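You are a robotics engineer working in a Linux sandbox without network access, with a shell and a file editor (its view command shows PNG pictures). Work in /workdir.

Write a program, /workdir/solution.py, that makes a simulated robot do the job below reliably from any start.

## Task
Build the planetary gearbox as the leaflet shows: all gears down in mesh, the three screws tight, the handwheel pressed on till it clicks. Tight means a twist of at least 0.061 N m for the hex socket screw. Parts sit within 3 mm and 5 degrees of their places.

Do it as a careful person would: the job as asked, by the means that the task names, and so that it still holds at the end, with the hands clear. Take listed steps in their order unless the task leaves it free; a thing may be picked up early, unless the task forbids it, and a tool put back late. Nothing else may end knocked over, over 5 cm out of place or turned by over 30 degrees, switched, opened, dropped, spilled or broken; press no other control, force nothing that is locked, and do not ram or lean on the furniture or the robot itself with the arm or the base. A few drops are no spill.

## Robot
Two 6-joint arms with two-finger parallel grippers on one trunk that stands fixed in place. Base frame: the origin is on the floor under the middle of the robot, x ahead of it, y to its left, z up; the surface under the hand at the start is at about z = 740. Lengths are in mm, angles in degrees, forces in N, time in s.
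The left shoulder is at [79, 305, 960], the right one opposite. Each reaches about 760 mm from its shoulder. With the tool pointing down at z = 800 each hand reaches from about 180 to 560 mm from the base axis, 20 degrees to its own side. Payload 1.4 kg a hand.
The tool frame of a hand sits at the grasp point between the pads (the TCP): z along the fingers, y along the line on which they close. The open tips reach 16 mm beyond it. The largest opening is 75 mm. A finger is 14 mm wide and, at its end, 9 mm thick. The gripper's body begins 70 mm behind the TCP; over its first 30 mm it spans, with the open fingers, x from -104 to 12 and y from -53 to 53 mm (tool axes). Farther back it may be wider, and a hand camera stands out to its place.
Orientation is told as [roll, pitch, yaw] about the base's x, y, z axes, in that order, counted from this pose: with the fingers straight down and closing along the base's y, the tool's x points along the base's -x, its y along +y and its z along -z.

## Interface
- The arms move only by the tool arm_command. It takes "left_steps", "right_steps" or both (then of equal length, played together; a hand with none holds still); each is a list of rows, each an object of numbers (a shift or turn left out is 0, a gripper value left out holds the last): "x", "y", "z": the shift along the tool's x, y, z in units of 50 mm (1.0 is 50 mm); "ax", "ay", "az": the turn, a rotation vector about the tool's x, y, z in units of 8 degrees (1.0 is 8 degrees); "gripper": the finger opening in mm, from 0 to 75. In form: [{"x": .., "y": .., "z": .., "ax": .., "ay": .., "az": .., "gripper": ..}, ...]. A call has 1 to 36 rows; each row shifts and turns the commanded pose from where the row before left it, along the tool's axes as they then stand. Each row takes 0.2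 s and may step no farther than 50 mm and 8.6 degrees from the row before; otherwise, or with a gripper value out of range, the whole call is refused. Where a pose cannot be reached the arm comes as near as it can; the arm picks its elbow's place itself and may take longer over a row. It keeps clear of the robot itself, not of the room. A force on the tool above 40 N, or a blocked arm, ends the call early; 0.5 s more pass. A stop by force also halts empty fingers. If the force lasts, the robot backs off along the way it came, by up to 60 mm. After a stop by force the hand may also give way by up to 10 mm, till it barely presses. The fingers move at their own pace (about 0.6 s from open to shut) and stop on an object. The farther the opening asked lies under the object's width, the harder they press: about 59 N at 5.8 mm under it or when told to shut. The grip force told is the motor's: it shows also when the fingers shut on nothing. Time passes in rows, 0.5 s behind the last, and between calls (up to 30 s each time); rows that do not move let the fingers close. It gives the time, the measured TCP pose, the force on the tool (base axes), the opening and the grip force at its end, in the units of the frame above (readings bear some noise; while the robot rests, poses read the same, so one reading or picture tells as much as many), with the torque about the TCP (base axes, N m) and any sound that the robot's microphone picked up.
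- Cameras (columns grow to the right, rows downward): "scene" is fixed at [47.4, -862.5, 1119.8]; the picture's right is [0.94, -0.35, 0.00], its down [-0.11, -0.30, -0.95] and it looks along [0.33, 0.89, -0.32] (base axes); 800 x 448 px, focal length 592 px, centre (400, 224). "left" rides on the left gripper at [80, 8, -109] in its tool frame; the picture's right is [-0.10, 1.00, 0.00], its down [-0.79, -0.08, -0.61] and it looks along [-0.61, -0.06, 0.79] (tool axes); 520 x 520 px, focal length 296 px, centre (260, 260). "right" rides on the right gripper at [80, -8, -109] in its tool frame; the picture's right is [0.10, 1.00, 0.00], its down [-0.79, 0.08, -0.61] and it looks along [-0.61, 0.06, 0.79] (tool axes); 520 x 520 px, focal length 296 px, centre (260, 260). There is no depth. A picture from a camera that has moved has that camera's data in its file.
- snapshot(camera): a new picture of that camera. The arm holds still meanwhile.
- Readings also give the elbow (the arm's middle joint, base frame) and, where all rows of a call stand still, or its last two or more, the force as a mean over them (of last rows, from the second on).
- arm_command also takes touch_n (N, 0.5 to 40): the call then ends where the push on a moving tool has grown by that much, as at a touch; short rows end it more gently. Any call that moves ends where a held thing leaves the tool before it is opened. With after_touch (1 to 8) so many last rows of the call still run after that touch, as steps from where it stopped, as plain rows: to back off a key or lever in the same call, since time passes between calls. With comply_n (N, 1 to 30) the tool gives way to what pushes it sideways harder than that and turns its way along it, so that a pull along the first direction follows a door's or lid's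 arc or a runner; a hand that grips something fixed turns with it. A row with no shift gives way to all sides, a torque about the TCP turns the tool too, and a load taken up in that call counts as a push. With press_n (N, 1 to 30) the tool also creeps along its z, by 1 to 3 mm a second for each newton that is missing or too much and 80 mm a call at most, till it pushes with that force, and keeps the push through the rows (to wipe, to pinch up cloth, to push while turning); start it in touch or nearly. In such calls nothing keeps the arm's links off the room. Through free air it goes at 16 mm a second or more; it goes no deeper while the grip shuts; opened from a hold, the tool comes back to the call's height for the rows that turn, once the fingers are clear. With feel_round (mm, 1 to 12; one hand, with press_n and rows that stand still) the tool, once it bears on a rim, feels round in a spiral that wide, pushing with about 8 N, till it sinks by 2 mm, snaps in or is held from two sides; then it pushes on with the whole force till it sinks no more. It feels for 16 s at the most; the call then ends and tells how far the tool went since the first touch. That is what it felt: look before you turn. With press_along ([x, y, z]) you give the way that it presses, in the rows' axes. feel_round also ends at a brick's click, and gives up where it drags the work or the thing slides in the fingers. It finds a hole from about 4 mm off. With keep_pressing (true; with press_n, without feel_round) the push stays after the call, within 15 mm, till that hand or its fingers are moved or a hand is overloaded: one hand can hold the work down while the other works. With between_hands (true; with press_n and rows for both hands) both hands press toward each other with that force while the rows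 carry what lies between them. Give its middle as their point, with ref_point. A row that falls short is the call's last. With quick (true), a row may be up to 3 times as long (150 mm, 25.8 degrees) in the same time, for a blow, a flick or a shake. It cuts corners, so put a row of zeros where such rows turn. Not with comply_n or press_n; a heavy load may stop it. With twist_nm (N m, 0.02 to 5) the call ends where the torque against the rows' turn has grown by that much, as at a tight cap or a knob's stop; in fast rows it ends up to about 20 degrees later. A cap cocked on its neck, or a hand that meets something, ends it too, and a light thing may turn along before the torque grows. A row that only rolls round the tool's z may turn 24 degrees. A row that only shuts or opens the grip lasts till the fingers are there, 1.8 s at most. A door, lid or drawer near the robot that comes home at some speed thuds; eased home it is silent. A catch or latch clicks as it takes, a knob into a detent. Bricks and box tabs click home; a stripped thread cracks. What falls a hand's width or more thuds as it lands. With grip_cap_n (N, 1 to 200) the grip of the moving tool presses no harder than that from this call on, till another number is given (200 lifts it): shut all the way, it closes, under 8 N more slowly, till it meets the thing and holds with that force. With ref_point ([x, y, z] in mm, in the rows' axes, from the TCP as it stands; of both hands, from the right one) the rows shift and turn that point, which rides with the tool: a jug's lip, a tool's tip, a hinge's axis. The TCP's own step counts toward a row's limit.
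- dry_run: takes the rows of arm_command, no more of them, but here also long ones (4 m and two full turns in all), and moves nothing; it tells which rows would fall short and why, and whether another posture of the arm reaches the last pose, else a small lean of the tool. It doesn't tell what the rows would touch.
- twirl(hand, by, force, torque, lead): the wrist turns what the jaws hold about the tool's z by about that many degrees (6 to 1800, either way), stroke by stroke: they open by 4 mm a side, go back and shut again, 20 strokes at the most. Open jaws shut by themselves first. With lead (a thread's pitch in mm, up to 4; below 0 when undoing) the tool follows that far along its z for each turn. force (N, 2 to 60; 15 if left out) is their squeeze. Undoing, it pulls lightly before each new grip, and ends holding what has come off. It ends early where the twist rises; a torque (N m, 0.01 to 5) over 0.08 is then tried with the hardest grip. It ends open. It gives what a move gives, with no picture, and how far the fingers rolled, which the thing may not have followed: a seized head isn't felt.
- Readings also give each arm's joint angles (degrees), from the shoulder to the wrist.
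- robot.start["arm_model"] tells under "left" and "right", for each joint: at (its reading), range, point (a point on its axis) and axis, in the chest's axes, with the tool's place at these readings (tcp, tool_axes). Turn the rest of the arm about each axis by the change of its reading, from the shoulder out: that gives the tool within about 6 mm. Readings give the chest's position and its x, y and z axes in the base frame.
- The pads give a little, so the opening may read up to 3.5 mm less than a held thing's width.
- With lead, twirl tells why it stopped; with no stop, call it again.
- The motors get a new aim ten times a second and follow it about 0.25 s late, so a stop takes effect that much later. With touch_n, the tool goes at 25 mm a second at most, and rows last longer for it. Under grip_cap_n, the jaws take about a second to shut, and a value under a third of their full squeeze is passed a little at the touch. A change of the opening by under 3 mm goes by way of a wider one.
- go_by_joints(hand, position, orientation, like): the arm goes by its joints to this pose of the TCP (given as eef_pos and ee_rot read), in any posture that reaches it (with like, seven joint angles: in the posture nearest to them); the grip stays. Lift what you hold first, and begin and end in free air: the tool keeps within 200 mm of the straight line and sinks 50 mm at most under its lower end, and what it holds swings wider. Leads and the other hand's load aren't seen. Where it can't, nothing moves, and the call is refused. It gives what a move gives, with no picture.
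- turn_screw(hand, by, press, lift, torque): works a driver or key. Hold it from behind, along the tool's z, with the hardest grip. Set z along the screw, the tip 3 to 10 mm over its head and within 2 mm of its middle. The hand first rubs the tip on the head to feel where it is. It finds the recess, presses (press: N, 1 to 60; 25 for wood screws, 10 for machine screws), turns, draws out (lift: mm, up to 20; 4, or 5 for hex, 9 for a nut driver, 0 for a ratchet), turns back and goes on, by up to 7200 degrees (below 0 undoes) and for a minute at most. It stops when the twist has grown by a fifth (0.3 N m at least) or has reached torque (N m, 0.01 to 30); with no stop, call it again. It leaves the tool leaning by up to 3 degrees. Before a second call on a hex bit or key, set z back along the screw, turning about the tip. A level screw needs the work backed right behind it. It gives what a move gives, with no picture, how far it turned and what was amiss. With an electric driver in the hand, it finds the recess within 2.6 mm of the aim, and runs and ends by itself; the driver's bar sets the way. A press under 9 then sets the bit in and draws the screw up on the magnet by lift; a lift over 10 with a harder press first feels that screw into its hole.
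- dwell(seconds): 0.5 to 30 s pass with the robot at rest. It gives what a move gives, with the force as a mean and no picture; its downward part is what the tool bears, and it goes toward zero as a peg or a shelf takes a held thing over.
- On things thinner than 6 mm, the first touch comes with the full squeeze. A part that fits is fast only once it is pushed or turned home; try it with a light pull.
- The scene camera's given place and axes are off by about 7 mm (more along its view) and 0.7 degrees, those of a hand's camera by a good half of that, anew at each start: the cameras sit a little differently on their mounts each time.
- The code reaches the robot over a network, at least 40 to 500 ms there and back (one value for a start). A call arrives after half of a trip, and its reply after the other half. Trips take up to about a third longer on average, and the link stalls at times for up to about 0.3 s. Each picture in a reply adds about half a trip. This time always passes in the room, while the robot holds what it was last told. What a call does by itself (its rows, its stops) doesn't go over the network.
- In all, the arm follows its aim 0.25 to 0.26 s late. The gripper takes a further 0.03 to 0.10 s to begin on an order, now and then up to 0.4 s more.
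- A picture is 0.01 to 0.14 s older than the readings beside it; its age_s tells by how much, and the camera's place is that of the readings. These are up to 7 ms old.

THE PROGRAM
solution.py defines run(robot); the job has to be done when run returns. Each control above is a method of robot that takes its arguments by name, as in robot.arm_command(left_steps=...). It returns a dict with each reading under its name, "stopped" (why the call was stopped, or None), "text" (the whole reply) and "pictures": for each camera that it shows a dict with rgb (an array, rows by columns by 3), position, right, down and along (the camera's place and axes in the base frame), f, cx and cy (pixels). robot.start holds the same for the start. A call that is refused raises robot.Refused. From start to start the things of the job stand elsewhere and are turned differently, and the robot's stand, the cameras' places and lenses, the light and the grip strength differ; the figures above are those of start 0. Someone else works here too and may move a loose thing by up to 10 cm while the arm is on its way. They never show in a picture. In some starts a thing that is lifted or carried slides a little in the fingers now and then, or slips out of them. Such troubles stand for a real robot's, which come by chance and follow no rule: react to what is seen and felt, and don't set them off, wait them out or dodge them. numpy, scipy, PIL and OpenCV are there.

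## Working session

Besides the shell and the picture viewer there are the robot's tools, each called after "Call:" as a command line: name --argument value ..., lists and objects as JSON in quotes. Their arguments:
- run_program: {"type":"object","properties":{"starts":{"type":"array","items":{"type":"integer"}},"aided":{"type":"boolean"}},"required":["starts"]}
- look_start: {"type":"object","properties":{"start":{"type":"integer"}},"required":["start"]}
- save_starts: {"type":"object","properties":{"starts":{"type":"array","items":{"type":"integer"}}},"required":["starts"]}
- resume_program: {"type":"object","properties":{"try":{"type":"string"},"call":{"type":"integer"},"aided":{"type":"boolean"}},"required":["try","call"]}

Start 0 reads:
time_s: 0.0
left_eef_pos: [307.2, 377.2, 957.4]
left_ee_rot: [0.1, 0.4, 0.1]
left_force: [-0.4, -0.1, -0.4]
left_moment: [0.02, -0.03, 0.0]
left_opening: 75.0
left_finger_force: 0.1
left_joint angles: [-14.7, 6.9, 0.0, 102.5, 71.0, 90.2, -14.6]
left_elbow: [109.9, 313.0, 1220.6]
right_eef_pos: [320.9, -352.0, 957.5]
right_ee_rot: [0.3, -0.6, 0.7]
right_force: [-0.2, -0.2, 0.4]
right_moment: [0.01, 0.01, -0.03]
right_opening: 74.9
right_finger_force: 0.1
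right_joint angles: [-9.8, 7.8, 0.0, 101.2, 70.4, 89.6, -10.5]
right_elbow: [115.5, -307.8, 1220.7]
chest position: [-0.1, -0.1, 960.1]
chest axes: [[1.0, -0.0004, 0.0], [0.0004, 1.0, 0.0], [0.0, 0.0, 1.0]]
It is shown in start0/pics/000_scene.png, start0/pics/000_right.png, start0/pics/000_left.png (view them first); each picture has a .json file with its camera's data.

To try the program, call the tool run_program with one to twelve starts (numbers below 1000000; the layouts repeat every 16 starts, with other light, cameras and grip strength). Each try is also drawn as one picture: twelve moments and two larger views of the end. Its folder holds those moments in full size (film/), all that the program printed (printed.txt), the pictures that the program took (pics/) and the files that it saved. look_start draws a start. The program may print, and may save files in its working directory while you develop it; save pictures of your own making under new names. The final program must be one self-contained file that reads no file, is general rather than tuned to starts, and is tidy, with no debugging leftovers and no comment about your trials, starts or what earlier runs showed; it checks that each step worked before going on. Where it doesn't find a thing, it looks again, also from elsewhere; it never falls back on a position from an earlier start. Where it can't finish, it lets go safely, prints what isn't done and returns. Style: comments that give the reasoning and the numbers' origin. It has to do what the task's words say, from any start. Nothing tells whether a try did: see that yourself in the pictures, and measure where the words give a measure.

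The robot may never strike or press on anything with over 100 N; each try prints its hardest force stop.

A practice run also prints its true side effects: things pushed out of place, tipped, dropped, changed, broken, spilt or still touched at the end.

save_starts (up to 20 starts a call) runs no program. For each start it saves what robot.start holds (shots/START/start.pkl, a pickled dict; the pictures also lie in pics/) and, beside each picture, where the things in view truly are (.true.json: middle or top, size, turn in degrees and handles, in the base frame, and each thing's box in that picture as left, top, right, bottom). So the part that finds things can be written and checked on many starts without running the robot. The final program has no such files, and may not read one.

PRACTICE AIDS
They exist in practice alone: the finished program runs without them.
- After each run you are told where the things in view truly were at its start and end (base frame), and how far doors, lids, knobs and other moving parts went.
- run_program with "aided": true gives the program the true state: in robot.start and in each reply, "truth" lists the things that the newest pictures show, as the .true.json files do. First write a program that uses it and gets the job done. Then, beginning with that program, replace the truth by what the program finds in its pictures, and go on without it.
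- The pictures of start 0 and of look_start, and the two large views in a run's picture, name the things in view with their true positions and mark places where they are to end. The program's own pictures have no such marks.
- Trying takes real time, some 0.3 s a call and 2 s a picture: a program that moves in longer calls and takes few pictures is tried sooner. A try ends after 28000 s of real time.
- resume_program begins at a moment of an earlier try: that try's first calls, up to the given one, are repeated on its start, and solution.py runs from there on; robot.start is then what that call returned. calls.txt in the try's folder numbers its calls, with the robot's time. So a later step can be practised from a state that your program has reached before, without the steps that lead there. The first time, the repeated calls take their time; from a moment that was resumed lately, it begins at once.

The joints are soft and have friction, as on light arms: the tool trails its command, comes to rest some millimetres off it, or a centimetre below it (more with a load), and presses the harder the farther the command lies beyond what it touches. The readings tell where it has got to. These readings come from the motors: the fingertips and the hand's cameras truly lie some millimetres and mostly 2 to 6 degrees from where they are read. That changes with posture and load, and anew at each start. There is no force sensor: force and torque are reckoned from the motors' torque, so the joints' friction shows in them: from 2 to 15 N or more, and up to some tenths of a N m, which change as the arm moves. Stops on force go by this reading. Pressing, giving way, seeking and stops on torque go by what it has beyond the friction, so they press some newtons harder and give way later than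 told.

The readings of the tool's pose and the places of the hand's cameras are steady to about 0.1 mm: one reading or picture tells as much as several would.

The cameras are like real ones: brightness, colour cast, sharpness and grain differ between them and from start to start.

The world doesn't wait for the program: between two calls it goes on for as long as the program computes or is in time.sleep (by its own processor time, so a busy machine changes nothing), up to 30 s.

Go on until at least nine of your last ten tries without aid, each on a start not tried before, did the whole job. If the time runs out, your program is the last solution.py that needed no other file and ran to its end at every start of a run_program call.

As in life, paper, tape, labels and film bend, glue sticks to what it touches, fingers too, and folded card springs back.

```bash
cd /workdir; ls -laR . | head -50; cat start0/pics/*.json; nproc; free -g; python3 -c "import cv2, scipy, numpy; print(cv2.__version__, scipy.__version__, numpy.__version__)"
```

```text
.:
total 16
drwxr-xr-x  4 agent agent 4096 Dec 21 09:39 .
drwxr-xr-x 22 root  root  4096 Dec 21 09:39 ..
drwxr-xr-x  2 agent agent 4096 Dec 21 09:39 pics
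drwxr-xr-x  3 agent agent 4096 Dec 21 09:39 start0

./pics:
total 8
drwxr-xr-x 2 agent agent 4096 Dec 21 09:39 .
drwxr-xr-x 4 agent agent 4096 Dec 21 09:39 ..

./start0:
total 12
drwxr-xr-x 3 agent agent 4096 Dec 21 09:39 .
drwxr-xr-x 4 agent agent 4096 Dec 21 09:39 ..
drwxr-xr-x 2 agent agent 4096 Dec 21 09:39 pics

./start0/pics:
total 1280
drwxr-xr-x 2 agent agent   4096 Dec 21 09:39 .
drwxr-xr-x 3 agent agent   4096 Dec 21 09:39 ..
-rw-r--r-- 1 agent agent    195 Jan  1  1970 000_left.json
-rw-r--r-- 1 agent agent 353986 Jan  1  1970 000_left.png
-rw-r--r-- 1 agent agent    196 Jan  1  1970 000_right.json
-rw-r--r-- 1 agent agent 364003 Jan  1  1970 000_right.png
-rw-r--r-- 1 agent agent    193 Jan  1  1970 000_scene.json
-rw-r--r-- 1 agent agent 567460 Jan  1  1970 000_scene.png
{"position": [228.6, 384.1, 1067.5], "right": [0.0945, 0.9955, 0.0029], "down": [0.7914, -0.0769, 0.6065], "along": [0.604, -0.055, -0.7951], "f": 296.3, "cx": 260.0, "cy": 260.0, "age_s": 0.037}{"position": [239.0, -361.0, 1065.7], "right": [-0.1098, 0.9939, 0.0057], "down": [0.7792, 0.0824, 0.6214], "along": [0.6172, 0.0727, -0.7834], "f": 296.3, "cx": 260.0, "cy": 260.0, "age_s": 0.05}{"position": [47.4, -862.5, 1119.8], "right": [0.937, -0.3494, 0.0], "down": [-0.1115, -0.2989, -0.9477], "along": [0.3311, 0.888, -0.319], "f": 592.2, "cx": 400.0, "cy": 224.0, "age_s": 0.042}2
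               total        used        free      shared  buff/cache   available
Mem:               3           0           3           0           0           3
Swap:              0           0           0
4.12.0 1.16.1 2.3.5
```

View /workdir/start0/pics/000_scene.png

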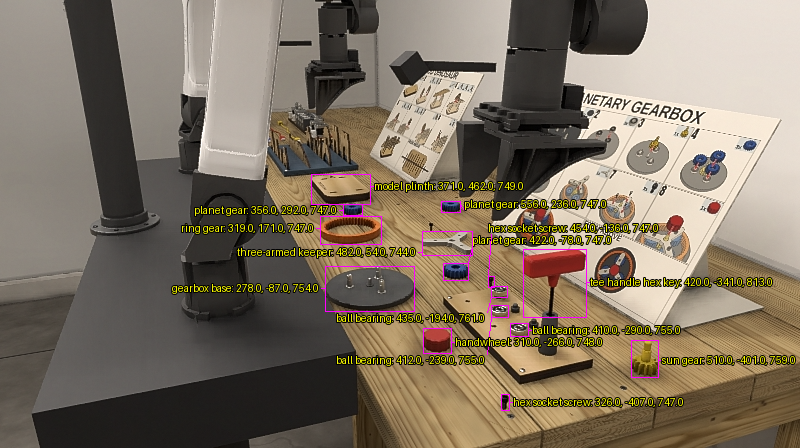

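View /workdir/start0/pics/000_right.png

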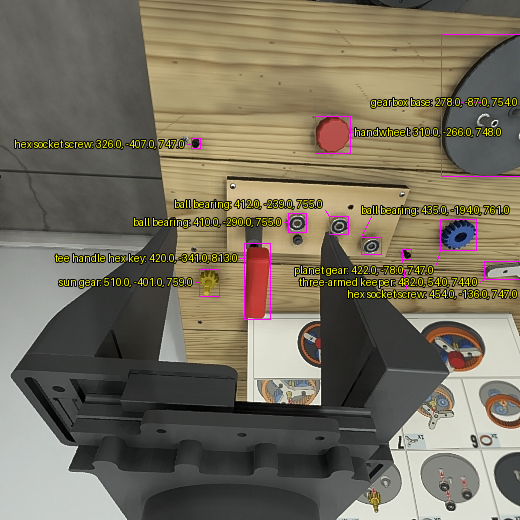

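View /workdir/start0/pics/000_left.png

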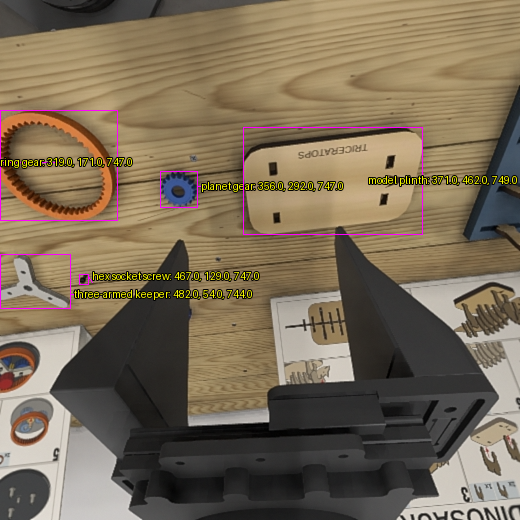

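Call:
save_starts --starts '[0,1,2,3,4,5,6,7,8,9,10,11,12,13,14,15]'

```text
shots/0: start.pkl, pics/000_scene.true.json, pics/000_right.true.json, pics/000_left.true.json
shots/1: start.pkl, pics/000_scene.true.json, pics/000_right.true.json, pics/000_left.true.json
shots/2: start.pkl, pics/000_scene.true.json, pics/000_right.true.json, pics/000_left.true.json
shots/3: start.pkl, pics/000_scene.true.json, pics/000_right.true.json, pics/000_left.true.json
shots/4: start.pkl, pics/000_scene.true.json, pics/000_right.true.json, pics/000_left.true.json
shots/5: start.pkl, pics/000_scene.true.json, pics/000_right.true.json, pics/000_left.true.json
shots/6: start.pkl, pics/000_scene.true.json, pics/000_right.true.json, pics/000_left.true.json
shots/7: start.pkl, pics/000_scene.true.json, pics/000_right.true.json, pics/000_left.true.json
shots/8: start.pkl, pics/000_scene.true.json, pics/000_right.true.json, pics/000_left.true.json
shots/9: start.pkl, pics/000_scene.true.json, pics/000_right.true.json, pics/000_left.true.json
shots/10: start.pkl, pics/000_scene.true.json, pics/000_right.true.json, pics/000_left.true.json
shots/11: start.pkl, pics/000_scene.true.json, pics/000_right.true.json, pics/000_left.true.json
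shots/12: start.pkl, pics/000_scene.true.json, pics/000_right.true.json, pics/000_left.true.json
shots/13: start.pkl, pics/000_scene.true.json, pics/000_right.true.json, pics/000_left.true.json
shots/14: start.pkl, pics/000_scene.true.json, pics/000_right.true.json, pics/000_left.true.json
shots/15: start.pkl, pics/000_scene.true.json, pics/000_right.true.json, pics/000_left.true.json
```

Call:
look_start --start 1

```text
time_s: 0.0
left_eef_pos: [271.7, 37.8, 957.2]
left_ee_rot: [-0.1, -0.7, -0.3]
left_force: [-0.4, 0.7, 0.7]
left_moment: [0.01, 0.02, -0.01]
left_opening: 74.8
left_finger_force: 0.0
left_joint angles: [45.9, 20.4, 0.0, 85.5, 73.5, 90.4, 45.6]
left_elbow: [138.3, 220.3, 1207.3]
right_eef_pos: [332.9, -209.8, 956.2]
right_ee_rot: [0.5, 0.0, 0.0]
right_force: [-0.4, 0.3, 0.0]
right_moment: [0.04, 0.02, 0.01]
right_opening: 75.0
right_finger_force: 0.0
right_joint angles: [15.6, 12.6, 0.0, 95.9, 71.3, 89.5, 15.6]
right_elbow: [135.2, -279.1, 1217.8]
chest position: [0.1, 0.0, 960.0]
chest axes: [[1.0, -0.0004, 0.0], [0.0004, 1.0, 0.0], [0.0, 0.0, 1.0]]
pictures: runs/002_start1/pics/000_scene.png, runs/002_start1/pics/000_right.png, runs/002_start1/pics/000_left.png
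```

```bash
cd /workdir; cat shots/0/pics/000_scene.true.json; echo; ls shots/0 shots/0/pics; python3 -c "
import pickle
d=pickle.load(open('shots/0/start.pkl','rb'))
for k,v in d.items():
    if k=='pictures':
        for c,p in v.items(): print(c,{a:(b if a!='rgb' else b.shape) for a,b in p.items()})
    else: print(k,repr(v))
"
```

```text
{"time_s": 0.0, "things": [{"name": "gearbox base", "centre": [278.0, -87.0, 754.0], "size": [132.0, 132.0, 28.0], "yaw": -42.0, "tilt": 0, "foot_top_z": [740.0, 768.0], "box": [325, 266, 414, 311]}, {"name": "ball bearing", "centre": [435.0, -194.0, 761.0], "size": [22.0, 22.0, 7.0], "yaw": -90.0, "tilt": 0, "foot_top_z": [758.0, 765.0], "box": [491, 286, 507, 297]}, {"name": "planet gear", "centre": [556.0, 236.0, 747.0], "size": [39.0, 39.0, 14.0], "yaw": 148.0, "tilt": 0, "foot_top_z": [740.0, 754.0], "box": [441, 201, 460, 212]}, {"name": "ball bearing", "centre": [412.0, -239.0, 755.0], "size": [22.0, 22.0, 7.0], "yaw": -126.0, "tilt": 0, "foot_top_z": [752.0, 759.0], "box": [491, 305, 508, 317]}, {"name": "planet gear", "centre": [356.0, 292.0, 747.0], "size": [39.0, 39.0, 14.0], "yaw": -170.0, "tilt": 0, "foot_top_z": [740.0, 754.0], "box": [343, 204, 362, 215]}, {"name": "ball bearing", "centre": [410.0, -290.0, 755.0], "size": [22.0, 22.0, 7.0], "yaw": -114.0, "tilt": 0, "foot_top_z": [752.0, 759.0], "box": [510, 323, 528, 336]}, {"name": "planet gear", "centre": [422.0, -78.0, 747.0], "size": [39.0, 39.0, 14.0], "yaw": 123.0, "tilt": 0, "foot_top_z": [740.0, 754.0], "box": [443, 263, 468, 280]}, {"name": "sun gear", "centre": [510.0, -401.0, 759.0], "size": [27.0, 27.0, 38.0], "yaw": 83.0, "tilt": 0, "foot_top_z": [740.0, 778.0], "box": [631, 340, 658, 377]}, {"name": "ring gear", "centre": [319.0, 171.0, 747.0], "size":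 [114.0, 114.0, 15.0], "yaw": -108.0, "tilt": 0, "foot_top_z": [740.0, 755.0], "box": [320, 216, 381, 244]}, {"name": "three-armed keeper", "centre": [482.0, 54.0, 744.0], "size": [96.0, 85.0, 8.0], "yaw": -51.0, "tilt": 0, "foot_top_z": [740.0, 748.0], "box": [422, 231, 472, 255]}, {"name": "hex socket screw", "centre": [454.0, -136.0, 747.0], "size": [8.0, 8.0, 15.0], "yaw": 66.0, "tilt": 0, "foot_top_z": [740.0, 755.0], "box": [488, 276, 494, 287]}, {"name": "hex socket screw", "centre": [467.0, 129.0, 747.0], "size": [8.0, 8.0, 15.0], "yaw": -154.0, "tilt": 0, "foot_top_z": [740.0, 755.0]}, {"name": "hex socket screw", "centre": [326.0, -407.0, 747.0], "size": [8.0, 8.0, 15.0], "yaw": 27.0, "tilt": 0, "foot_top_z": [740.0, 755.0], "box": [501, 394, 509, 410]}, {"name": "handwheel", "centre": [310.0, -266.0, 748.0], "size": [34.0, 34.0, 16.0], "yaw": 153.0, "tilt": 0, "foot_top_z": [740.0, 756.0], "box": [423, 328, 451, 353]}, {"name": "tee handle hex key", "centre": [420.0, -341.0, 813.0], "size": [72.0, 20.0, 122.0], "yaw": 0.0, "tilt": 1, "foot_top_z": [751.0, 875.0], "box": [523, 249, 586, 317]}, {"name": "model plinth", "centre": [371.0, 462.0, 749.0], "size": [190.0, 104.0, 18.0], "yaw": -90.0, "tilt": 0, "foot_top_z": [740.0, 758.0], "box": [311, 174, 370, 204]}]}
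shots/0:
pics
start.pkl

shots/0/pics:
000_left.json
000_left.png
000_left.true.json
000_right.json
000_right.png
000_right.true.json
000_scene.json
000_scene.png
000_scene.true.json
stopped None
text 'time_s: 0.0\nleft_eef_pos: [307.2, 377.2, 957.4]\nleft_ee_rot: [0.1, 0.4, 0.1]\nleft_force: [-0.4, -0.1, -0.4]\nleft_moment: [0.02, -0.03, 0.0]\nleft_opening: 75.0\nleft_finger_force: 0.1\nleft_joint angles: [-14.7, 6.9, 0.0, 102.5, 71.0, 90.2, -14.6]\nleft_elbow: [109.9, 313.0, 1220.6]\nright_eef_pos: [320.9, -352.0, 957.5]\nright_ee_rot: [0.3, -0.6, 0.7]\nright_force: [-0.2, -0.2, 0.4]\nright_moment: [0.01, 0.01, -0.03]\nright_opening: 74.9\nright_finger_force: 0.1\nright_joint angles: [-9.8, 7.8, 0.0, 101.2, 70.4, 89.6, -10.5]\nright_elbow: [115.5, -307.8, 1220.7]\nchest position: [-0.1, -0.1, 960.1]\nchest axes: [[1.0, -0.0004, 0.0], [0.0004, 1.0, 0.0], [0.0, 0.0, 1.0]]'
time_s 0.0
left_eef_pos [307.2, 377.2, 957.4]
left_ee_rot [0.1, 0.4, 0.1]
left_force [-0.4, -0.1, -0.4]
left_moment [0.02, -0.03, 0.0]
left_opening 75.0
left_finger_force 0.1
left_joint angles [-14.7, 6.9, 0.0, 102.5, 71.0, 90.2, -14.6]
left_elbow [109.9, 313.0, 1220.6]
right_eef_pos [320.9, -352.0, 957.5]
right_ee_rot [0.3, -0.6, 0.7]
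right_force [-0.2, -0.2, 0.4]
right_moment [0.01, 0.01, -0.03]
right_opening 74.9
right_finger_force 0.1
right_joint angles [-9.8, 7.8, 0.0, 101.2, 70.4, 89.6, -10.5]
right_elbow [115.5, -307.8, 1220.7]
chest position [-0.1, -0.1, 960.1]
chest axes [[1.0, -0.0004, 0.0], [0.0004, 1.0, 0.0], [0.0, 0.0, 1.0]]
scene {'position': array([  47.4, -862.5, 1119.8]), 'right': array([ 0.937 , -0.3494,  0.    ]), 'down': array([-0.1115, -0.2989, -0.9477]), 'along': array([ 0.3311,  0.888 , -0.319 ]), 'f': 592.2, 'cx': 400.0, 'cy': 224.0, 'age_s': 0.042, 'rgb': (448, 800, 3)}
right {'position': array([ 239. , -361. , 1065.7]), 'right': array([-0.1098,  0.9939,  0.0057]), 'down': array([0.7792, 0.0824, 0.6214]), 'along': array([ 0.6172,  0.0727, -0.7834]), 'f': 296.3, 'cx': 260.0, 'cy': 260.0, 'age_s': 0.05, 'rgb': (520, 520, 3)}
left {'position': array([ 228.6,  384.1, 1067.5]), 'right': array([0.0945, 0.9955, 0.0029]), 'down': array([ 0.7914, -0.0769,  0.6065]), 'along': array([ 0.604 , -0.055 , -0.7951]), 'f': 296.3, 'cx': 260.0, 'cy': 260.0, 'age_s': 0.037, 'rgb': (520, 520, 3)}
arm_model {'left': {'at': [-14.74, 6.91, 0.0, 102.49, 70.98, 90.25, -14.58], 'range': [[-148.0, 173.0], [-88.0, 118.0], [0.0, 0.0], [2.0, 175.0], [-88.0, 88.0], [2.0, 178.0], [-118.0, 118.0]], 'point': [[60.0, 300.0, -40.9], [79.3, 305.1, 0.0], [79.3, 305.1, 0.0], [110.1, 313.1, 262.1], [352.8, 377.0, 237.3], [390.5, 387.0, 163.1], [352.1, 377.0, 128.0]], 'axis': [[0.0, 0.0, -1.0], [-0.2545, 0.9671, 0.0], [0.0, 0.0, 0.0], [-0.2545, 0.9671, 0.0], [-0.2545, 0.9671, 0.0], [0.9671, 0.2545, -0.0065], [0.0074, -0.0025, 1.0]], 'slides': [False, False, False, False, False, False, False], 'tcp': [307.1, 377.2, -2.6], 'tool_axes': [[-1.0, -0.0029, 0.0074], [-0.0029, 1.0, 0.0025], [-0.0074, 0.0025, -1.0]]}, 'right':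 {'at': [-9.79, 7.82, 0.0, 101.21, 70.45, 89.57, -10.49], 'range': [[-148.0, 173.0], [-88.0, 118.0], [0.0, 0.0], [2.0, 175.0], [-88.0, 88.0], [2.0, 178.0], [-118.0, 118.0]], 'point': [[60.0, -300.0, -40.9], [79.7, -303.4, 0.0], [79.7, -303.4, 0.0], [115.1, -309.5, 261.5], [362.6, -352.2, 238.4], [402.2, -359.1, 164.7], [363.7, -352.1, 129.1]], 'axis': [[0.0, 0.0, 1.0], [0.1701, 0.9854, 0.0], [0.0, 0.0, 0.0], [0.1701, 0.9854, 0.0], [0.1701, 0.9854, 0.0], [-0.9854, 0.1701, -0.0091], [0.0102, 0.0058, -0.9999]], 'slides': [False, False, False, False, False, False, False], 'tcp': [321.0, -351.9, -2.4], 'tool_axes': [[-0.9999, -0.0121, -0.0103], [-0.0122, 0.9999, 0.0057], [0.0102, 0.0058, -0.9999]]}}
```

View /workdir/runs/002_start1/pics/000_scene.png

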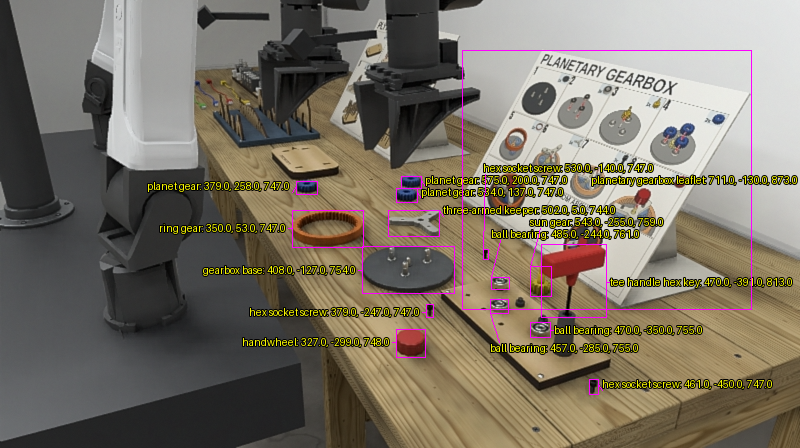

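```bash
cd /workdir; mkdir -p dev view; cat > dev/sheet.py <<'E'
import pickle,sys,cv2,numpy as np
for grp in range(2):
    ims=[]
    for s in range(grp*8,grp*8+8):
        d=pickle.load(open(f'shots/{s}/start.pkl','rb'))
        im=d['pictures']['scene']['rgb'].copy()
        cv2.putText(im,str(s),(10,30),0,1,(255,255,0),2)
        ims.append(im)
    sheet=np.vstack([np.hstack(ims[i:i+2]) for i in range(0,8,2)])
    cv2.imwrite(f'view/sheet{grp}.png',sheet[:,:,::-1])
E
python3 dev/sheet.py
python3 - <<'E'
import json,pickle
for s in range(16):
    d=pickle.load(open(f'/workdir/shots/{s}/start.pkl','rb'))
    th={}
    for c in ['scene','left','right']:
        for t in json.load(open(f'/workdir/shots/{s}/pics/000_{c}.true.json'))['things']:
            th[(t['name'],tuple(t['centre']))]=t
    print(s,'L',d['left_eef_pos'],'R',d['right_eef_pos'],'cam',d['pictures']['scene']['position'],d['pictures']['scene']['f'],d['pictures']['left']['f'],d['pictures']['right']['f'], d['chest position'])
    print('   ','; '.join(f"{k[0].replace('hex socket ','').replace('ball ','').replace(' gear','').replace('three-armed ','').replace('tee handle hex ','')}{[int(x) for x in k[1]]}{'' if k[0] not in ('tee handle hex key',) else t['yaw']}" for k,t in sorted(th.items())))
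E
```

```text
0 L [307.2, 377.2, 957.4] R [320.9, -352.0, 957.5] cam [  47.4 -862.5 1119.8] 592.2 296.3 296.3 [-0.1, -0.1, 960.1]
    bearing[410, -290, 755]; bearing[412, -239, 755]; bearing[435, -194, 761]; gearbox base[278, -87, 754]; handwheel[310, -266, 748]; screw[326, -407, 747]; screw[454, -136, 747]; screw[467, 129, 747]; model plinth[371, 462, 749]; planet[356, 292, 747]; planet[422, -78, 747]; planet[556, 236, 747]; ring[319, 171, 747]; sun[510, -401, 759]; key[420, -341, 813]0.0; keeper[482, 54, 744]
1 L [271.7, 37.8, 957.2] R [332.9, -209.8, 956.2] cam [  56.7 -835.7 1158.1] 615.4 296.3 296.3 [0.1, 0.0, 960.0]
    bearing[457, -285, 755]; bearing[470, -350, 755]; bearing[485, -244, 761]; gearbox base[408, -127, 754]; handwheel[327, -299, 748]; screw[379, -247, 747]; screw[461, -450, 747]; screw[530, -140, 747]; planet[379, 258, 747]; planet[534, 137, 747]; planet[575, 200, 747]; planetarybox leaflet[711, -130, 873]; ring[350, 53, 747]; sun[543, -255, 759]; key[470, -391, 813]0.0; keeper[502, 5, 744]
2 L [324.5, 83.7, 956.5] R [272.7, -575.9, 957.6] cam [ 236.6 -335.1 1780. ] 577.7 296.3 296.3 [0.1, 0.0, 960.1]
    bearing[492, -281, 755]; bearing[519, -346, 755]; bearing[534, -263, 755]; gearbox base[445, -137, 754]; handwheel[405, -303, 748]; screw[538, -165, 747]; screw[666, -362, 747]; model plinth[471, 412, 749]; planet[486, 143, 747]; planet[512, 58, 747]; planet[537, 231, 747]; ring[390, 73, 747]; sun[340, -68, 759]; key[520, -391, 813]0.0; keeper[586, -40, 744]
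3 L [312.6, 242.8, 956.3] R [297.3, -404.8, 953.4] cam [ 135.  -263.  1791.5] 572.7 296.3 296.3 [-0.0, 0.0, 960.1]
    bearing[445, -86, 755]; bearing[485, -136, 761]; bearing[485, -90, 761]; gearbox base[382, 57, 754]; handwheel[327, -63, 748]; screw[288, 8, 747]; screw[451, 165, 747]; screw[550, 1, 747]; model plinth[421, 612, 749]; planet[355, 392, 747]; planet[544, 347, 747]; planet[598, 418, 747]; ring[340, 233, 747]; sun[487, 59, 759]; key[470, -191, 813]0.0; keeper[537, 163, 744]
4 L [273.8, 21.3, 990.0] R [306.1, -246.8, 997.5] cam [ -24.7 -815.2 1192.4] 615.4 296.3 296.3 [-0.0, -0.1, 960.0]
    bearing[413, -334, 755]; bearing[418, -291, 755]; bearing[435, -244, 761]; gearbox base[302, -154, 754]; handwheel[456, -165, 748]; screw[340, -352, 747]; screw[443, -65, 747]; screw[511, -242, 747]; planet[261, 249, 747]; planet[504, 79, 747]; planet[550, 215, 747]; planetarybox leaflet[680, -58, 873]; ring[298, 99, 747]; sun[298, -375, 759]; key[420, -391, 813]0.0; keeper[476, -40, 744]
5 L [313.9, 116.4, 956.4] R [309.7, -539.6, 957.5] cam [ -15.5 -173.6 1794.4] 615.4 296.3 296.3 [0.0, 0.0, 959.9]
    bearing[390, -193, 755]; bearing[411, -146, 755]; bearing[438, -222, 759]; gearbox base[308, -25, 754]; handwheel[511, -239, 748]; screw[404, 55, 747]; screw[467, -134, 747]; planet[410, 268, 747]; planet[453, 345, 747]; planet[464, 69, 747]; planetarybox leaflet[689, -50, 873]; ring[300, 152, 747]; sun[287, -231, 759]; key[420, -291, 813]0.0; keeper[469, -33, 744]
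6 L [266.1, 68.4, 1013.9] R [352.5, -174.0, 957.7] cam [ 135.1  642.2 1400.9] 588.1 296.3 296.3 [0.1, 0.0, 960.0]
    bearing[396, -297, 755]; bearing[406, -245, 755]; bearing[418, -203, 755]; gearbox base[269, -142, 754]; handwheel[328, -379, 748]; screw[388, 4, 747]; screw[426, 24, 743]; screw[538, -246, 747]; planet[376, 229, 747]; planet[402, -102, 747]; planet[536, 209, 747]; planetarybox leaflet[671, -143, 873]; ring[289, 75, 747]; sun[532, -136, 759]; key[420, -341, 813]0.0; keeper[481, 13, 744]
7 L [308.3, 124.5, 957.8] R [305.4, -135.1, 957.7] cam [  72.6 -838.4 1659.5] 615.4 296.3 296.3 [-0.0, -0.0, 960.1]
    bearing[444, -111, 755]; bearing[467, -197, 755]; bearing[485, -140, 761]; gearbox base[352, 19, 754]; handwheel[387, -266, 748]; screw[486, 281, 747]; screw[558, -78, 747]; planet[364, 316, 747]; planet[477, 331, 747]; planet[534, 25, 747]; planetarybox leaflet[721, 165, 873]; ring[382, 194, 747]; sun[338, -89, 759]; key[470, -241, 813]0.0; keeper[526, 148, 744]
8 L [271.8, -15.2, 959.6] R [293.6, -263.4, 990.2] cam [ -13.1 -779.8 1198.5] 600.1 296.3 296.3 [0.0, 0.1, 960.1]
    bearing[346, -318, 755]; bearing[370, -251, 758]; bearing[385, -336, 761]; gearbox base[245, -238, 754]; handwheel[202, -366, 748]; screw[311, -80, 747]; screw[450, -166, 747]; screw[467, -214, 747]; planet[272, 252, 747]; planet[308, 165, 747]; planet[475, 100, 747]; planetarybox leaflet[626, -64, 873]; ring[256, 20, 747]; sun[434, -316, 759]; key[370, -391, 813]0.0; keeper[443, -18, 744]
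9 L [298.3, 402.0, 955.9] R [375.6, -261.6, 958.0] cam [ 100.7 -812.  1201.8] 615.4 296.3 296.3 [0.0, 0.0, 960.0]
    bearing[500, -336, 755]; bearing[516, -293, 755]; bearing[535, -244, 761]; gearbox base[436, -134, 754]; handwheel[693, -379, 748]; screw[422, -247, 747]; screw[536, -5, 747]; screw[591, 26, 747]; model plinth[471, 412, 749]; planet[434, 167, 747]; planet[543, 133, 747]; planet[561, 264, 747]; ring[447, 21, 747]; sun[387, -312, 759]; key[520, -391, 813]0.0; keeper[604, -146, 744]
10 L [313.5, 119.5, 982.7] R [349.3, -183.5, 957.9] cam [ 148.1  110.4 1754.8] 595.0 296.3 296.3 [0.2, -0.0, 960.1]
    bearing[444, -246, 755]; bearing[445, -171, 755]; bearing[485, -144, 761]; gearbox base[345, 2, 754]; handwheel[591, -221, 748]; screw[346, -234, 747]; screw[403, -305, 747]; screw[461, -82, 747]; planet[449, 290, 747]; planet[470, 52, 747]; planet[482, 156, 747]; planetarybox leaflet[713, 133, 873]; ring[349, 157, 747]; sun[335, -302, 759]; keeper[352, -152, 744]
11 L [336.2, 205.1, 956.7] R [279.5, -442.1, 954.3] cam [ 357.3  846.5 1102.4] 598.4 296.3 296.3 [-0.1, -0.2, 959.9]
    bearing[495, -143, 755]; bearing[505, -198, 755]; bearing[538, -111, 755]; gearbox base[411, 16, 754]; handwheel[608, -85, 748]; screw[345, -221, 747]; screw[505, 108, 747]; screw[593, -216, 747]; model plinth[471, 562, 749]; planet[384, 309, 747]; planet[492, 357, 747]; planet[555, 213, 747]; ring[403, 170, 747]; sun[433, -115, 759]; key[520, -241, 813]0.0; keeper[597, 78, 744]
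12 L [309.9, 120.9, 956.8] R [257.0, -472.6, 1000.0] cam [ -56.8  942.8 1578.6] 615.4 296.3 296.3 [0.1, 0.0, 959.8]
    bearing[515, -197, 755]; bearing[518, -144, 755]; bearing[521, -92, 759]; gearbox base[431, 49, 754]; handwheel[359, -124, 748]; screw[440, -148, 747]; screw[451, -186, 747]; screw[536, 4, 747]; planet[545, 327, 747]; planet[580, 238, 747]; planet[593, -2, 747]; planetarybox leaflet[744, 76, 873]; ring[425, 328, 747]; sun[453, 185, 759]; key[520, -241, 813]0.0; keeper[567, 115, 744]
13 L [265.1, 60.4, 986.1] R [304.5, -137.4, 957.5] cam [  27.5 -929.8 1516.7] 615.4 296.3 296.3 [-0.0, 0.1, 959.9]
    bearing[464, -241, 755]; bearing[470, -301, 755]; bearing[485, -194, 761]; gearbox base[384, -102, 754]; handwheel[302, -298, 748]; screw[343, -9, 747]; screw[507, -57, 747]; screw[508, -94, 747]; planet[331, 252, 747]; planet[399, 260, 747]; planet[480, 190, 747]; planetarybox leaflet[739, -110, 873]; ring[347, 137, 747]; sun[390, -227, 759]; key[470, -341, 813]0.0; keeper[516, 41, 744]
14 L [274.3, 25.9, 956.4] R [327.2, -217.5, 956.8] cam [ 117.6 -793.3 1166.8] 613.4 296.3 296.3 [-0.2, -0.1, 960.0]
    bearing[446, -277, 755]; bearing[485, -240, 761]; bearing[485, -194, 761]; gearbox base[346, -159, 754]; handwheel[319, -288, 748]; screw[406, -10, 747]; screw[524, -287, 747]; screw[560, -257, 747]; planet[311, 249, 747]; planet[331, -31, 747]; planet[466, 31, 747]; planetarybox leaflet[737, -93, 873]; ring[345, 128, 747]; sun[532, -215, 759]; key[470, -341, 813]0.0; keeper[512, -90, 744]
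15 L [321.8, 227.9, 1001.5] R [288.8, -422.4, 954.4] cam [ 179.8 -174.5 1779.4] 555.9 296.3 296.3 [0.0, -0.1, 959.8]
    bearing[440, -100, 755]; bearing[462, -171, 755]; bearing[485, -94, 761]; gearbox base[357, 29, 754]; handwheel[543, -86, 748]; screw[323, -126, 747]; screw[481, 29, 747]; screw[485, -12, 747]; model plinth[421, 562, 749]; planet[392, 382, 747]; planet[487, 241, 747]; planet[522, 312, 747]; ring[346, 238, 747]; sun[305, -275, 759]; key[470, -241, 813]0.0; keeper[517, 115, 744]
```

View /workdir/view/sheet0.png

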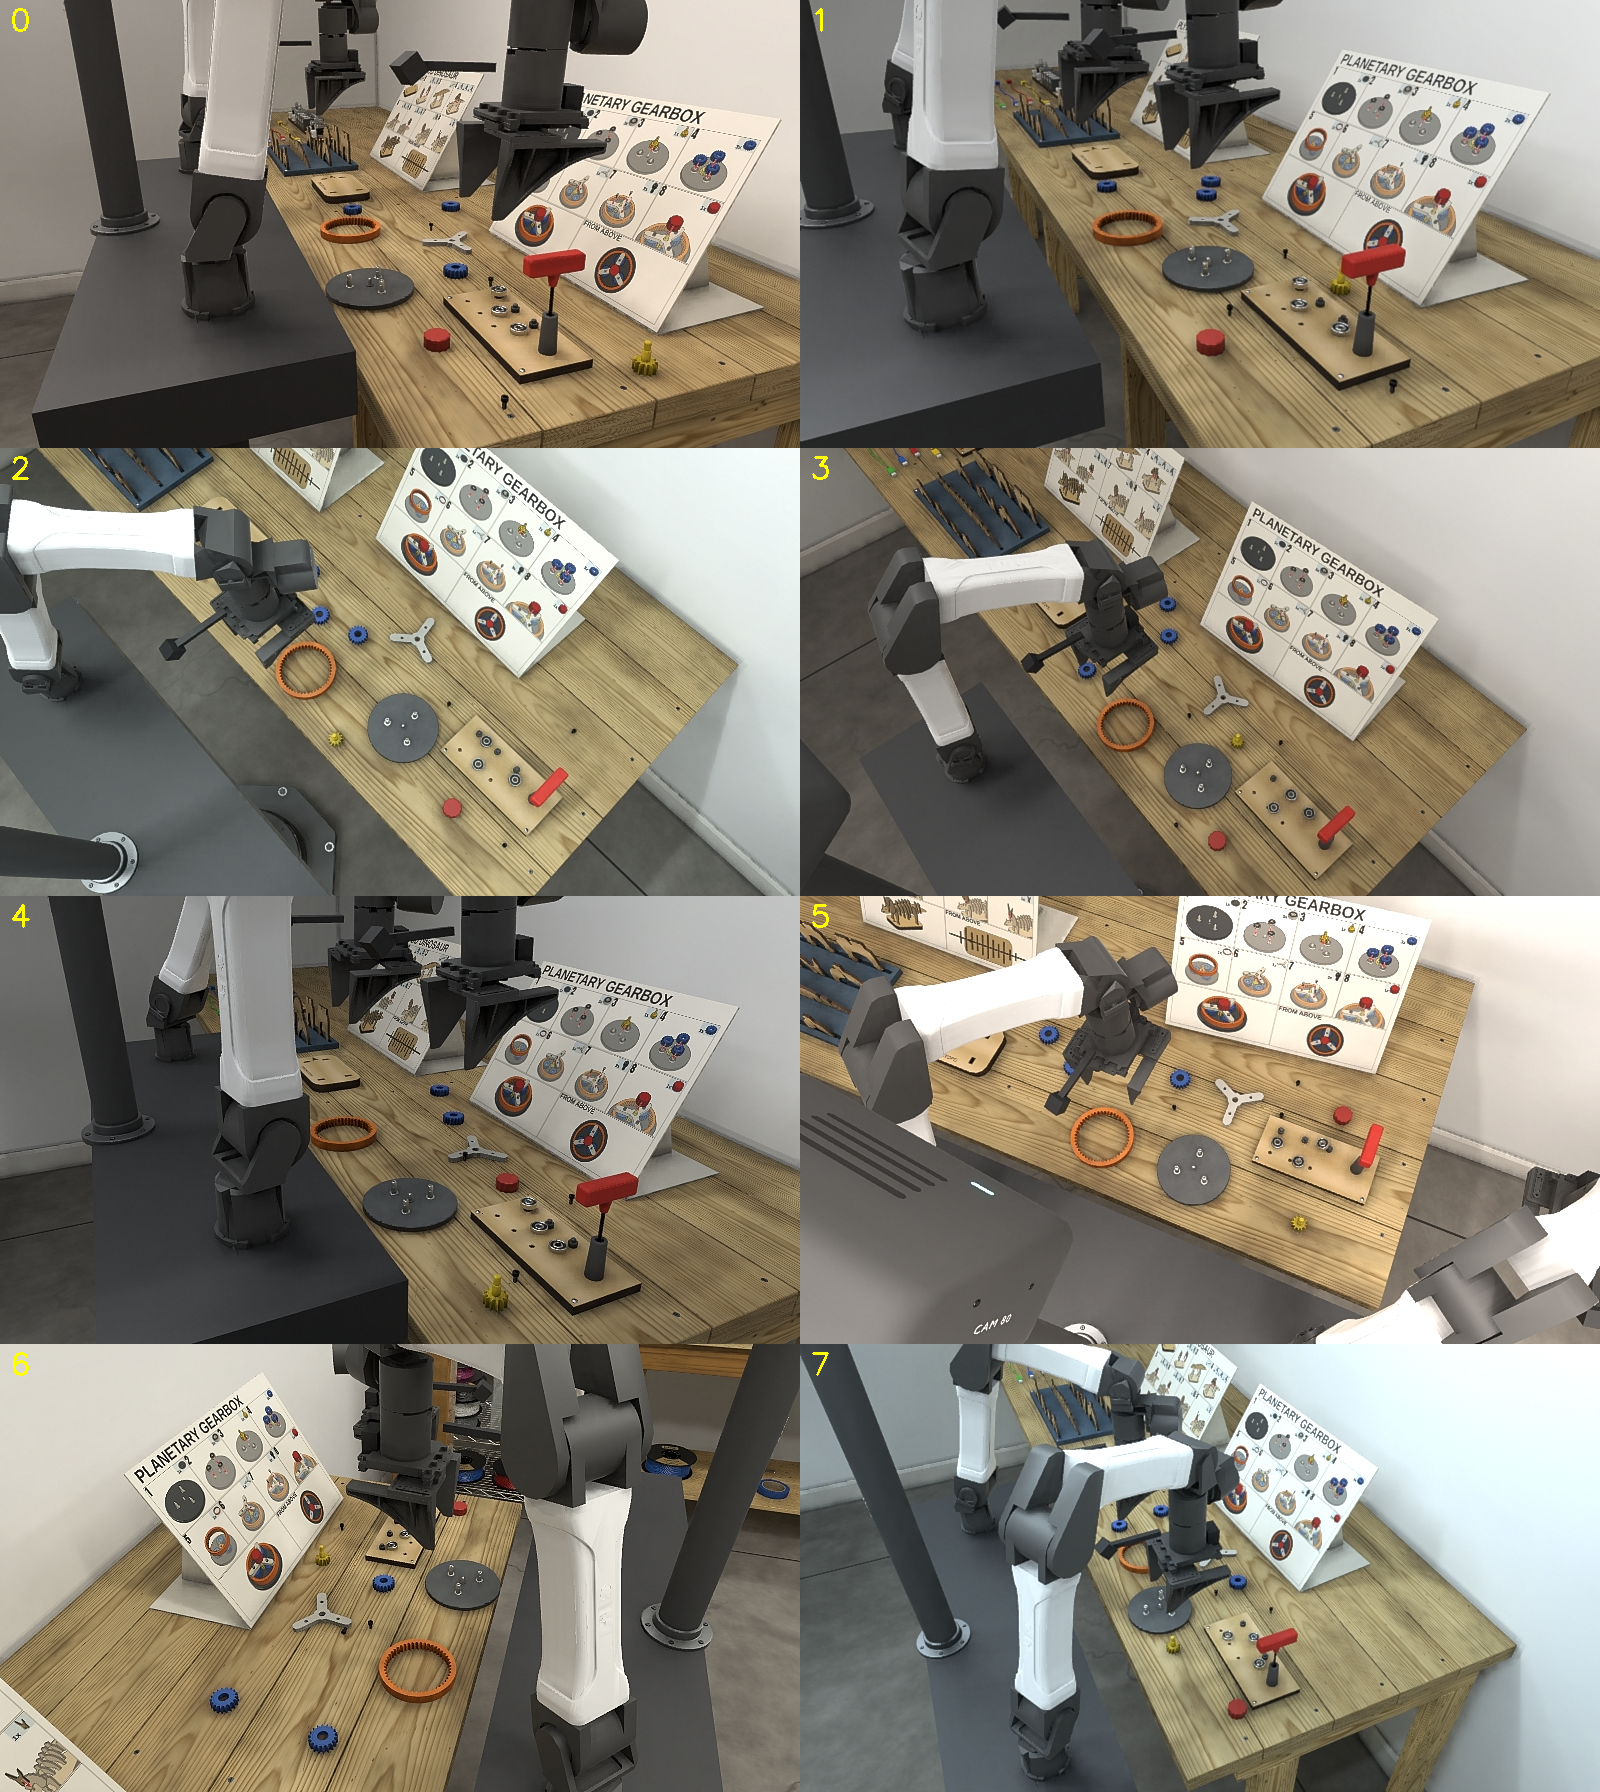

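View /workdir/view/sheet1.png

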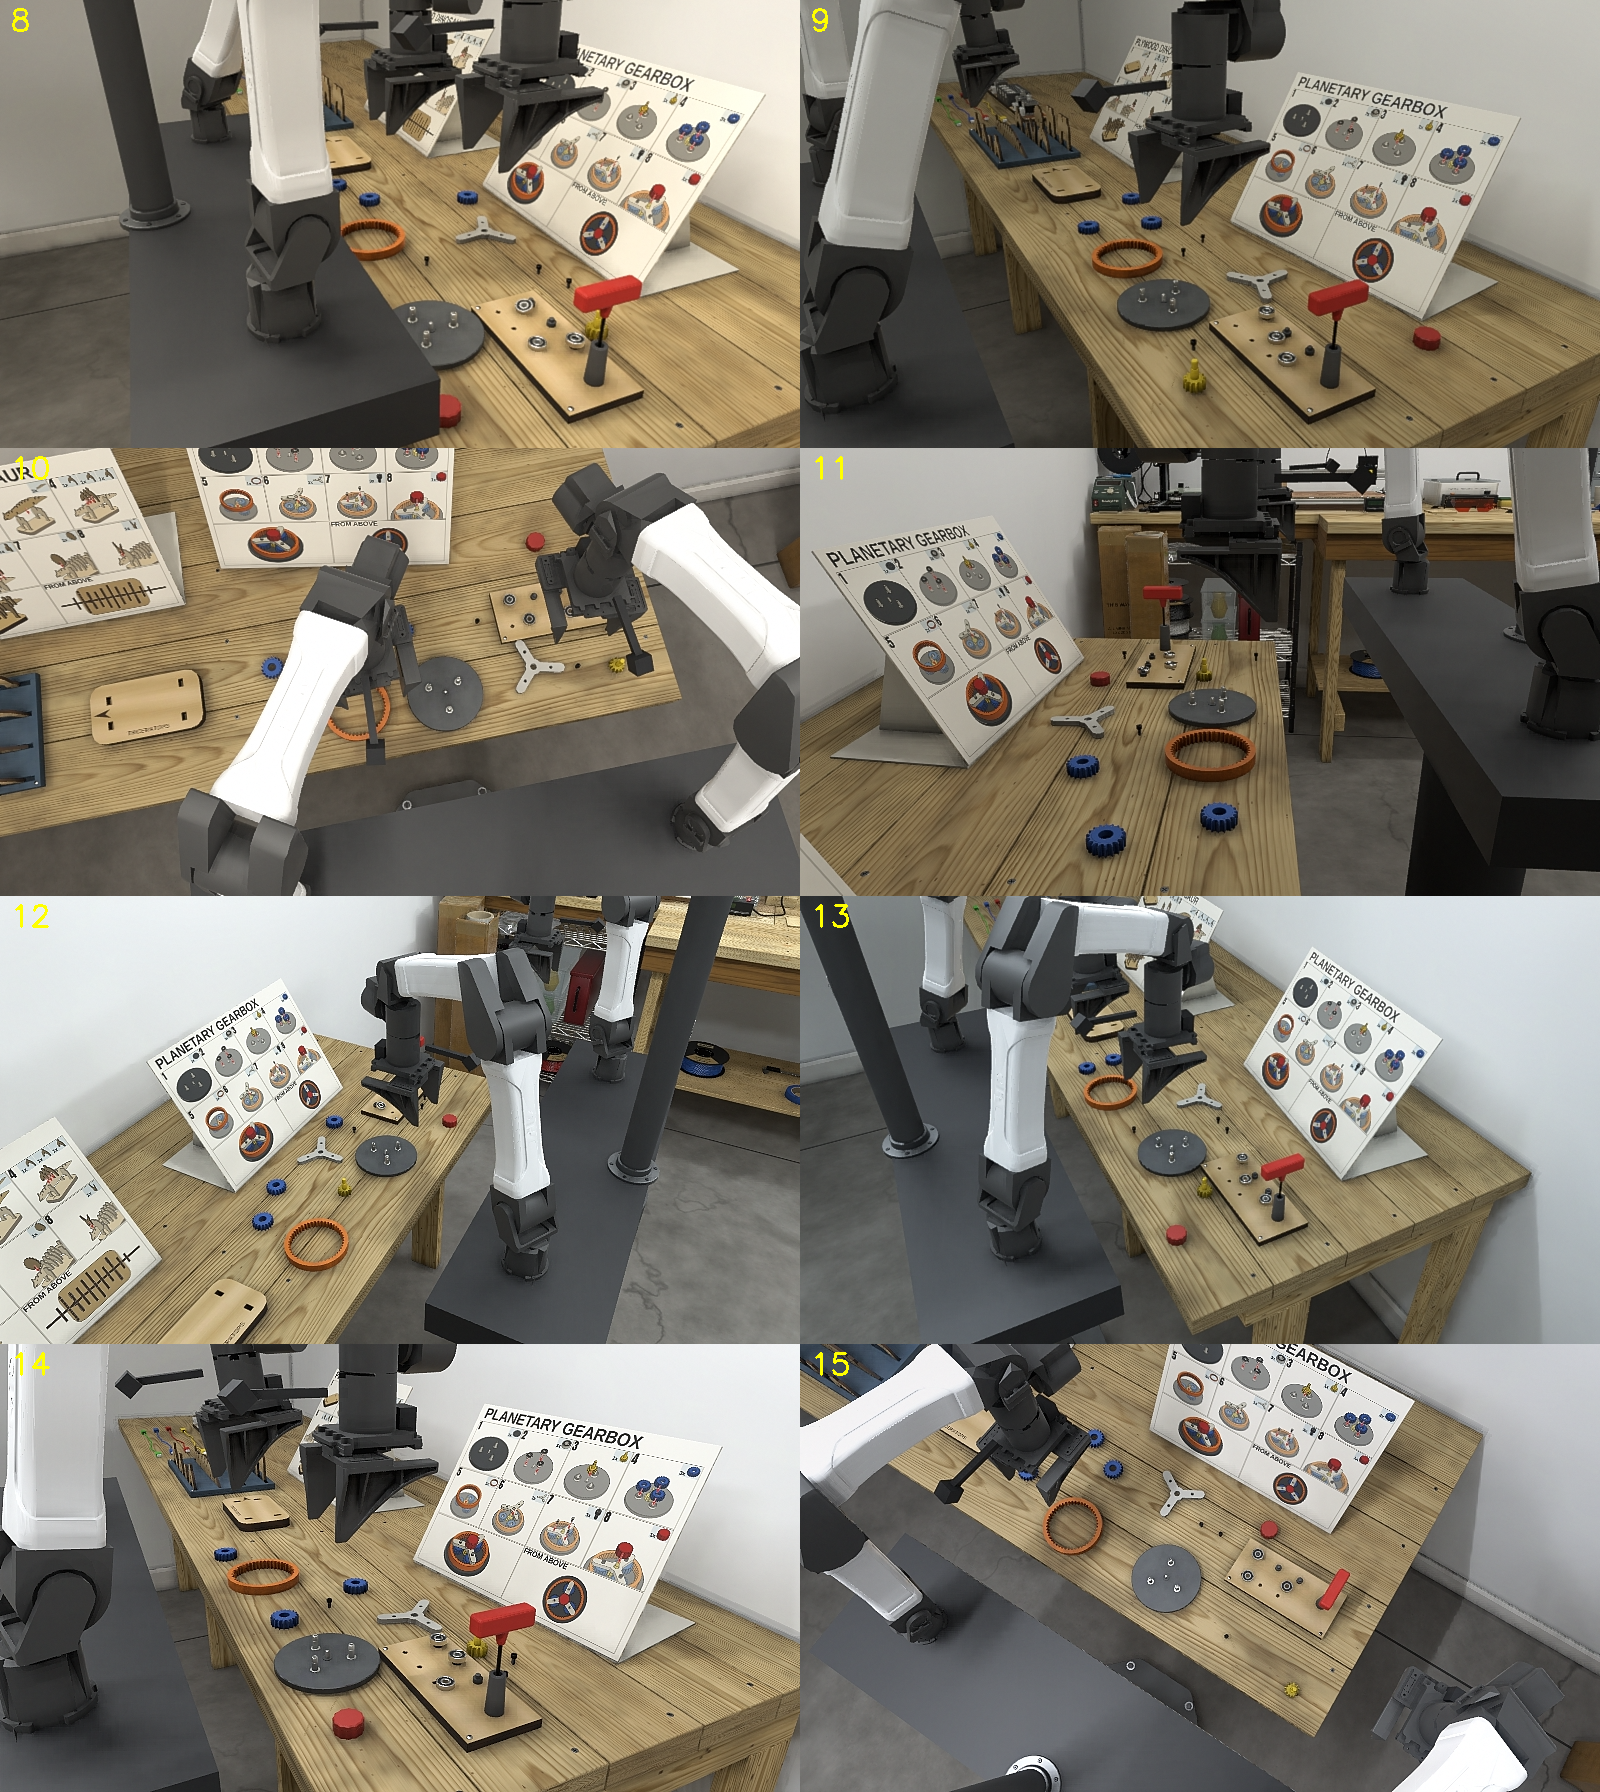

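```bash
cd /workdir; python3 - <<'E'
import json,pickle
for s in range(16):
    th={}
    for c in ['scene','left','right']:
        for t in json.load(open(f'/workdir/shots/{s}/pics/000_{c}.true.json'))['things']:
            th[(t['name'],tuple(t['centre']))]=t
    for k,t in sorted(th.items()):
        if t['tilt']>0 or (s==1 and 'leaflet' in k[0]): print(s,t)
E
```

```text
0 {'name': 'tee handle hex key', 'centre': [420.0, -341.0, 813.0], 'size': [72.0, 20.0, 122.0], 'yaw': 0.0, 'tilt': 1, 'foot_top_z': [751.0, 875.0], 'box': [244, 243, 270, 319]}
1 {'name': 'planetary gearbox leaflet', 'centre': [711.0, -130.0, 873.0], 'size': [420.0, 193.0, 265.0], 'yaw': -92.0, 'tilt': 0, 'foot_top_z': [740.0, 1005.0], 'box': [164, 297, 444, 520]}
1 {'name': 'tee handle hex key', 'centre': [470.0, -391.0, 813.0], 'size': [72.0, 20.0, 122.0], 'yaw': 0.0, 'tilt': 1, 'foot_top_z': [751.0, 875.0], 'box': [30, 244, 90, 316]}
2 {'name': 'tee handle hex key', 'centre': [520.0, -391.0, 813.0], 'size': [72.0, 20.0, 122.0], 'yaw': 0.0, 'tilt': 1, 'foot_top_z': [751.0, 875.0]}
3 {'name': 'tee handle hex key', 'centre': [470.0, -191.0, 813.0], 'size': [72.0, 20.0, 122.0], 'yaw': 0.0, 'tilt': 1, 'foot_top_z': [751.0, 875.0], 'box': [437, 314, 466, 339]}
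4 {'name': 'tee handle hex key', 'centre': [420.0, -391.0, 813.0], 'size': [72.0, 20.0, 122.0], 'yaw': 0.0, 'tilt': 1, 'foot_top_z': [751.0, 875.0], 'box': [75, 208, 122, 277]}
5 {'name': 'ball bearing', 'centre': [438.0, -222.0, 759.0], 'size': [22.0, 22.0, 7.0], 'yaw': -85.0, 'tilt': 19, 'foot_top_z': [751.0, 766.0], 'box': [480, 263, 500, 278]}
5 {'name': 'tee handle hex key', 'centre': [420.0, -291.0, 813.0], 'size': [72.0, 20.0, 122.0], 'yaw': 0.0, 'tilt': 1, 'foot_top_z': [751.0, 875.0], 'box': [460, 271, 520, 345]}
6 {'name': 'hex socket screw', 'centre': [426.0, 24.0, 743.0], 'size': [8.0, 8.0, 15.0], 'yaw': -173.0, 'tilt': 78, 'foot_top_z': [737.0, 750.0], 'box': [407, 205, 420, 212]}
6 {'name': 'tee handle hex key', 'centre': [420.0, -341.0, 813.0], 'size': [72.0, 20.0, 122.0], 'yaw': 0.0, 'tilt': 1, 'foot_top_z': [751.0, 875.0], 'box': [13, 207, 86, 290]}
7 {'name': 'tee handle hex key', 'centre': [470.0, -241.0, 813.0], 'size': [72.0, 20.0, 122.0], 'yaw': 0.0, 'tilt': 1, 'foot_top_z': [751.0, 875.0]}
8 {'name': 'ball bearing', 'centre': [370.0, -251.0, 758.0], 'size': [22.0, 22.0, 7.0], 'yaw': -85.0, 'tilt': 18, 'foot_top_z': [751.0, 766.0], 'box': [259, 181, 277, 200]}
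8 {'name': 'tee handle hex key', 'centre': [370.0, -391.0, 813.0], 'size': [72.0, 20.0, 122.0], 'yaw': 0.0, 'tilt': 1, 'foot_top_z': [751.0, 875.0], 'box': [93, 188, 143, 265]}
9 {'name': 'tee handle hex key', 'centre': [520.0, -391.0, 813.0], 'size': [72.0, 20.0, 122.0], 'yaw': 0.0, 'tilt': 1, 'foot_top_z': [751.0, 875.0], 'box': [65, 245, 117, 291]}
11 {'name': 'tee handle hex key', 'centre': [520.0, -241.0, 813.0], 'size': [72.0, 20.0, 122.0], 'yaw': 0.0, 'tilt': 1, 'foot_top_z': [751.0, 875.0]}
12 {'name': 'ball bearing', 'centre': [521.0, -92.0, 759.0], 'size': [22.0, 22.0, 7.0], 'yaw': -86.0, 'tilt': 19, 'foot_top_z': [751.0, 766.0], 'box': [453, 305, 468, 318]}
12 {'name': 'tee handle hex key', 'centre': [520.0, -241.0, 813.0], 'size': [72.0, 20.0, 122.0], 'yaw': 0.0, 'tilt': 1, 'foot_top_z': [751.0, 875.0]}
13 {'name': 'tee handle hex key', 'centre': [470.0, -341.0, 813.0], 'size': [72.0, 20.0, 122.0], 'yaw': 0.0, 'tilt': 1, 'foot_top_z': [751.0, 875.0], 'box': [22, 282, 84, 342]}
14 {'name': 'tee handle hex key', 'centre': [470.0, -341.0, 813.0], 'size': [72.0, 20.0, 122.0], 'yaw': 0.0, 'tilt': 1, 'foot_top_z': [751.0, 875.0], 'box': [99, 271, 124, 292]}
15 {'name': 'tee handle hex key', 'centre': [470.0, -241.0, 813.0], 'size': [72.0, 20.0, 122.0], 'yaw': 0.0, 'tilt': 1, 'foot_top_z': [751.0, 875.0], 'box': [413, 314, 434, 332]}
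```

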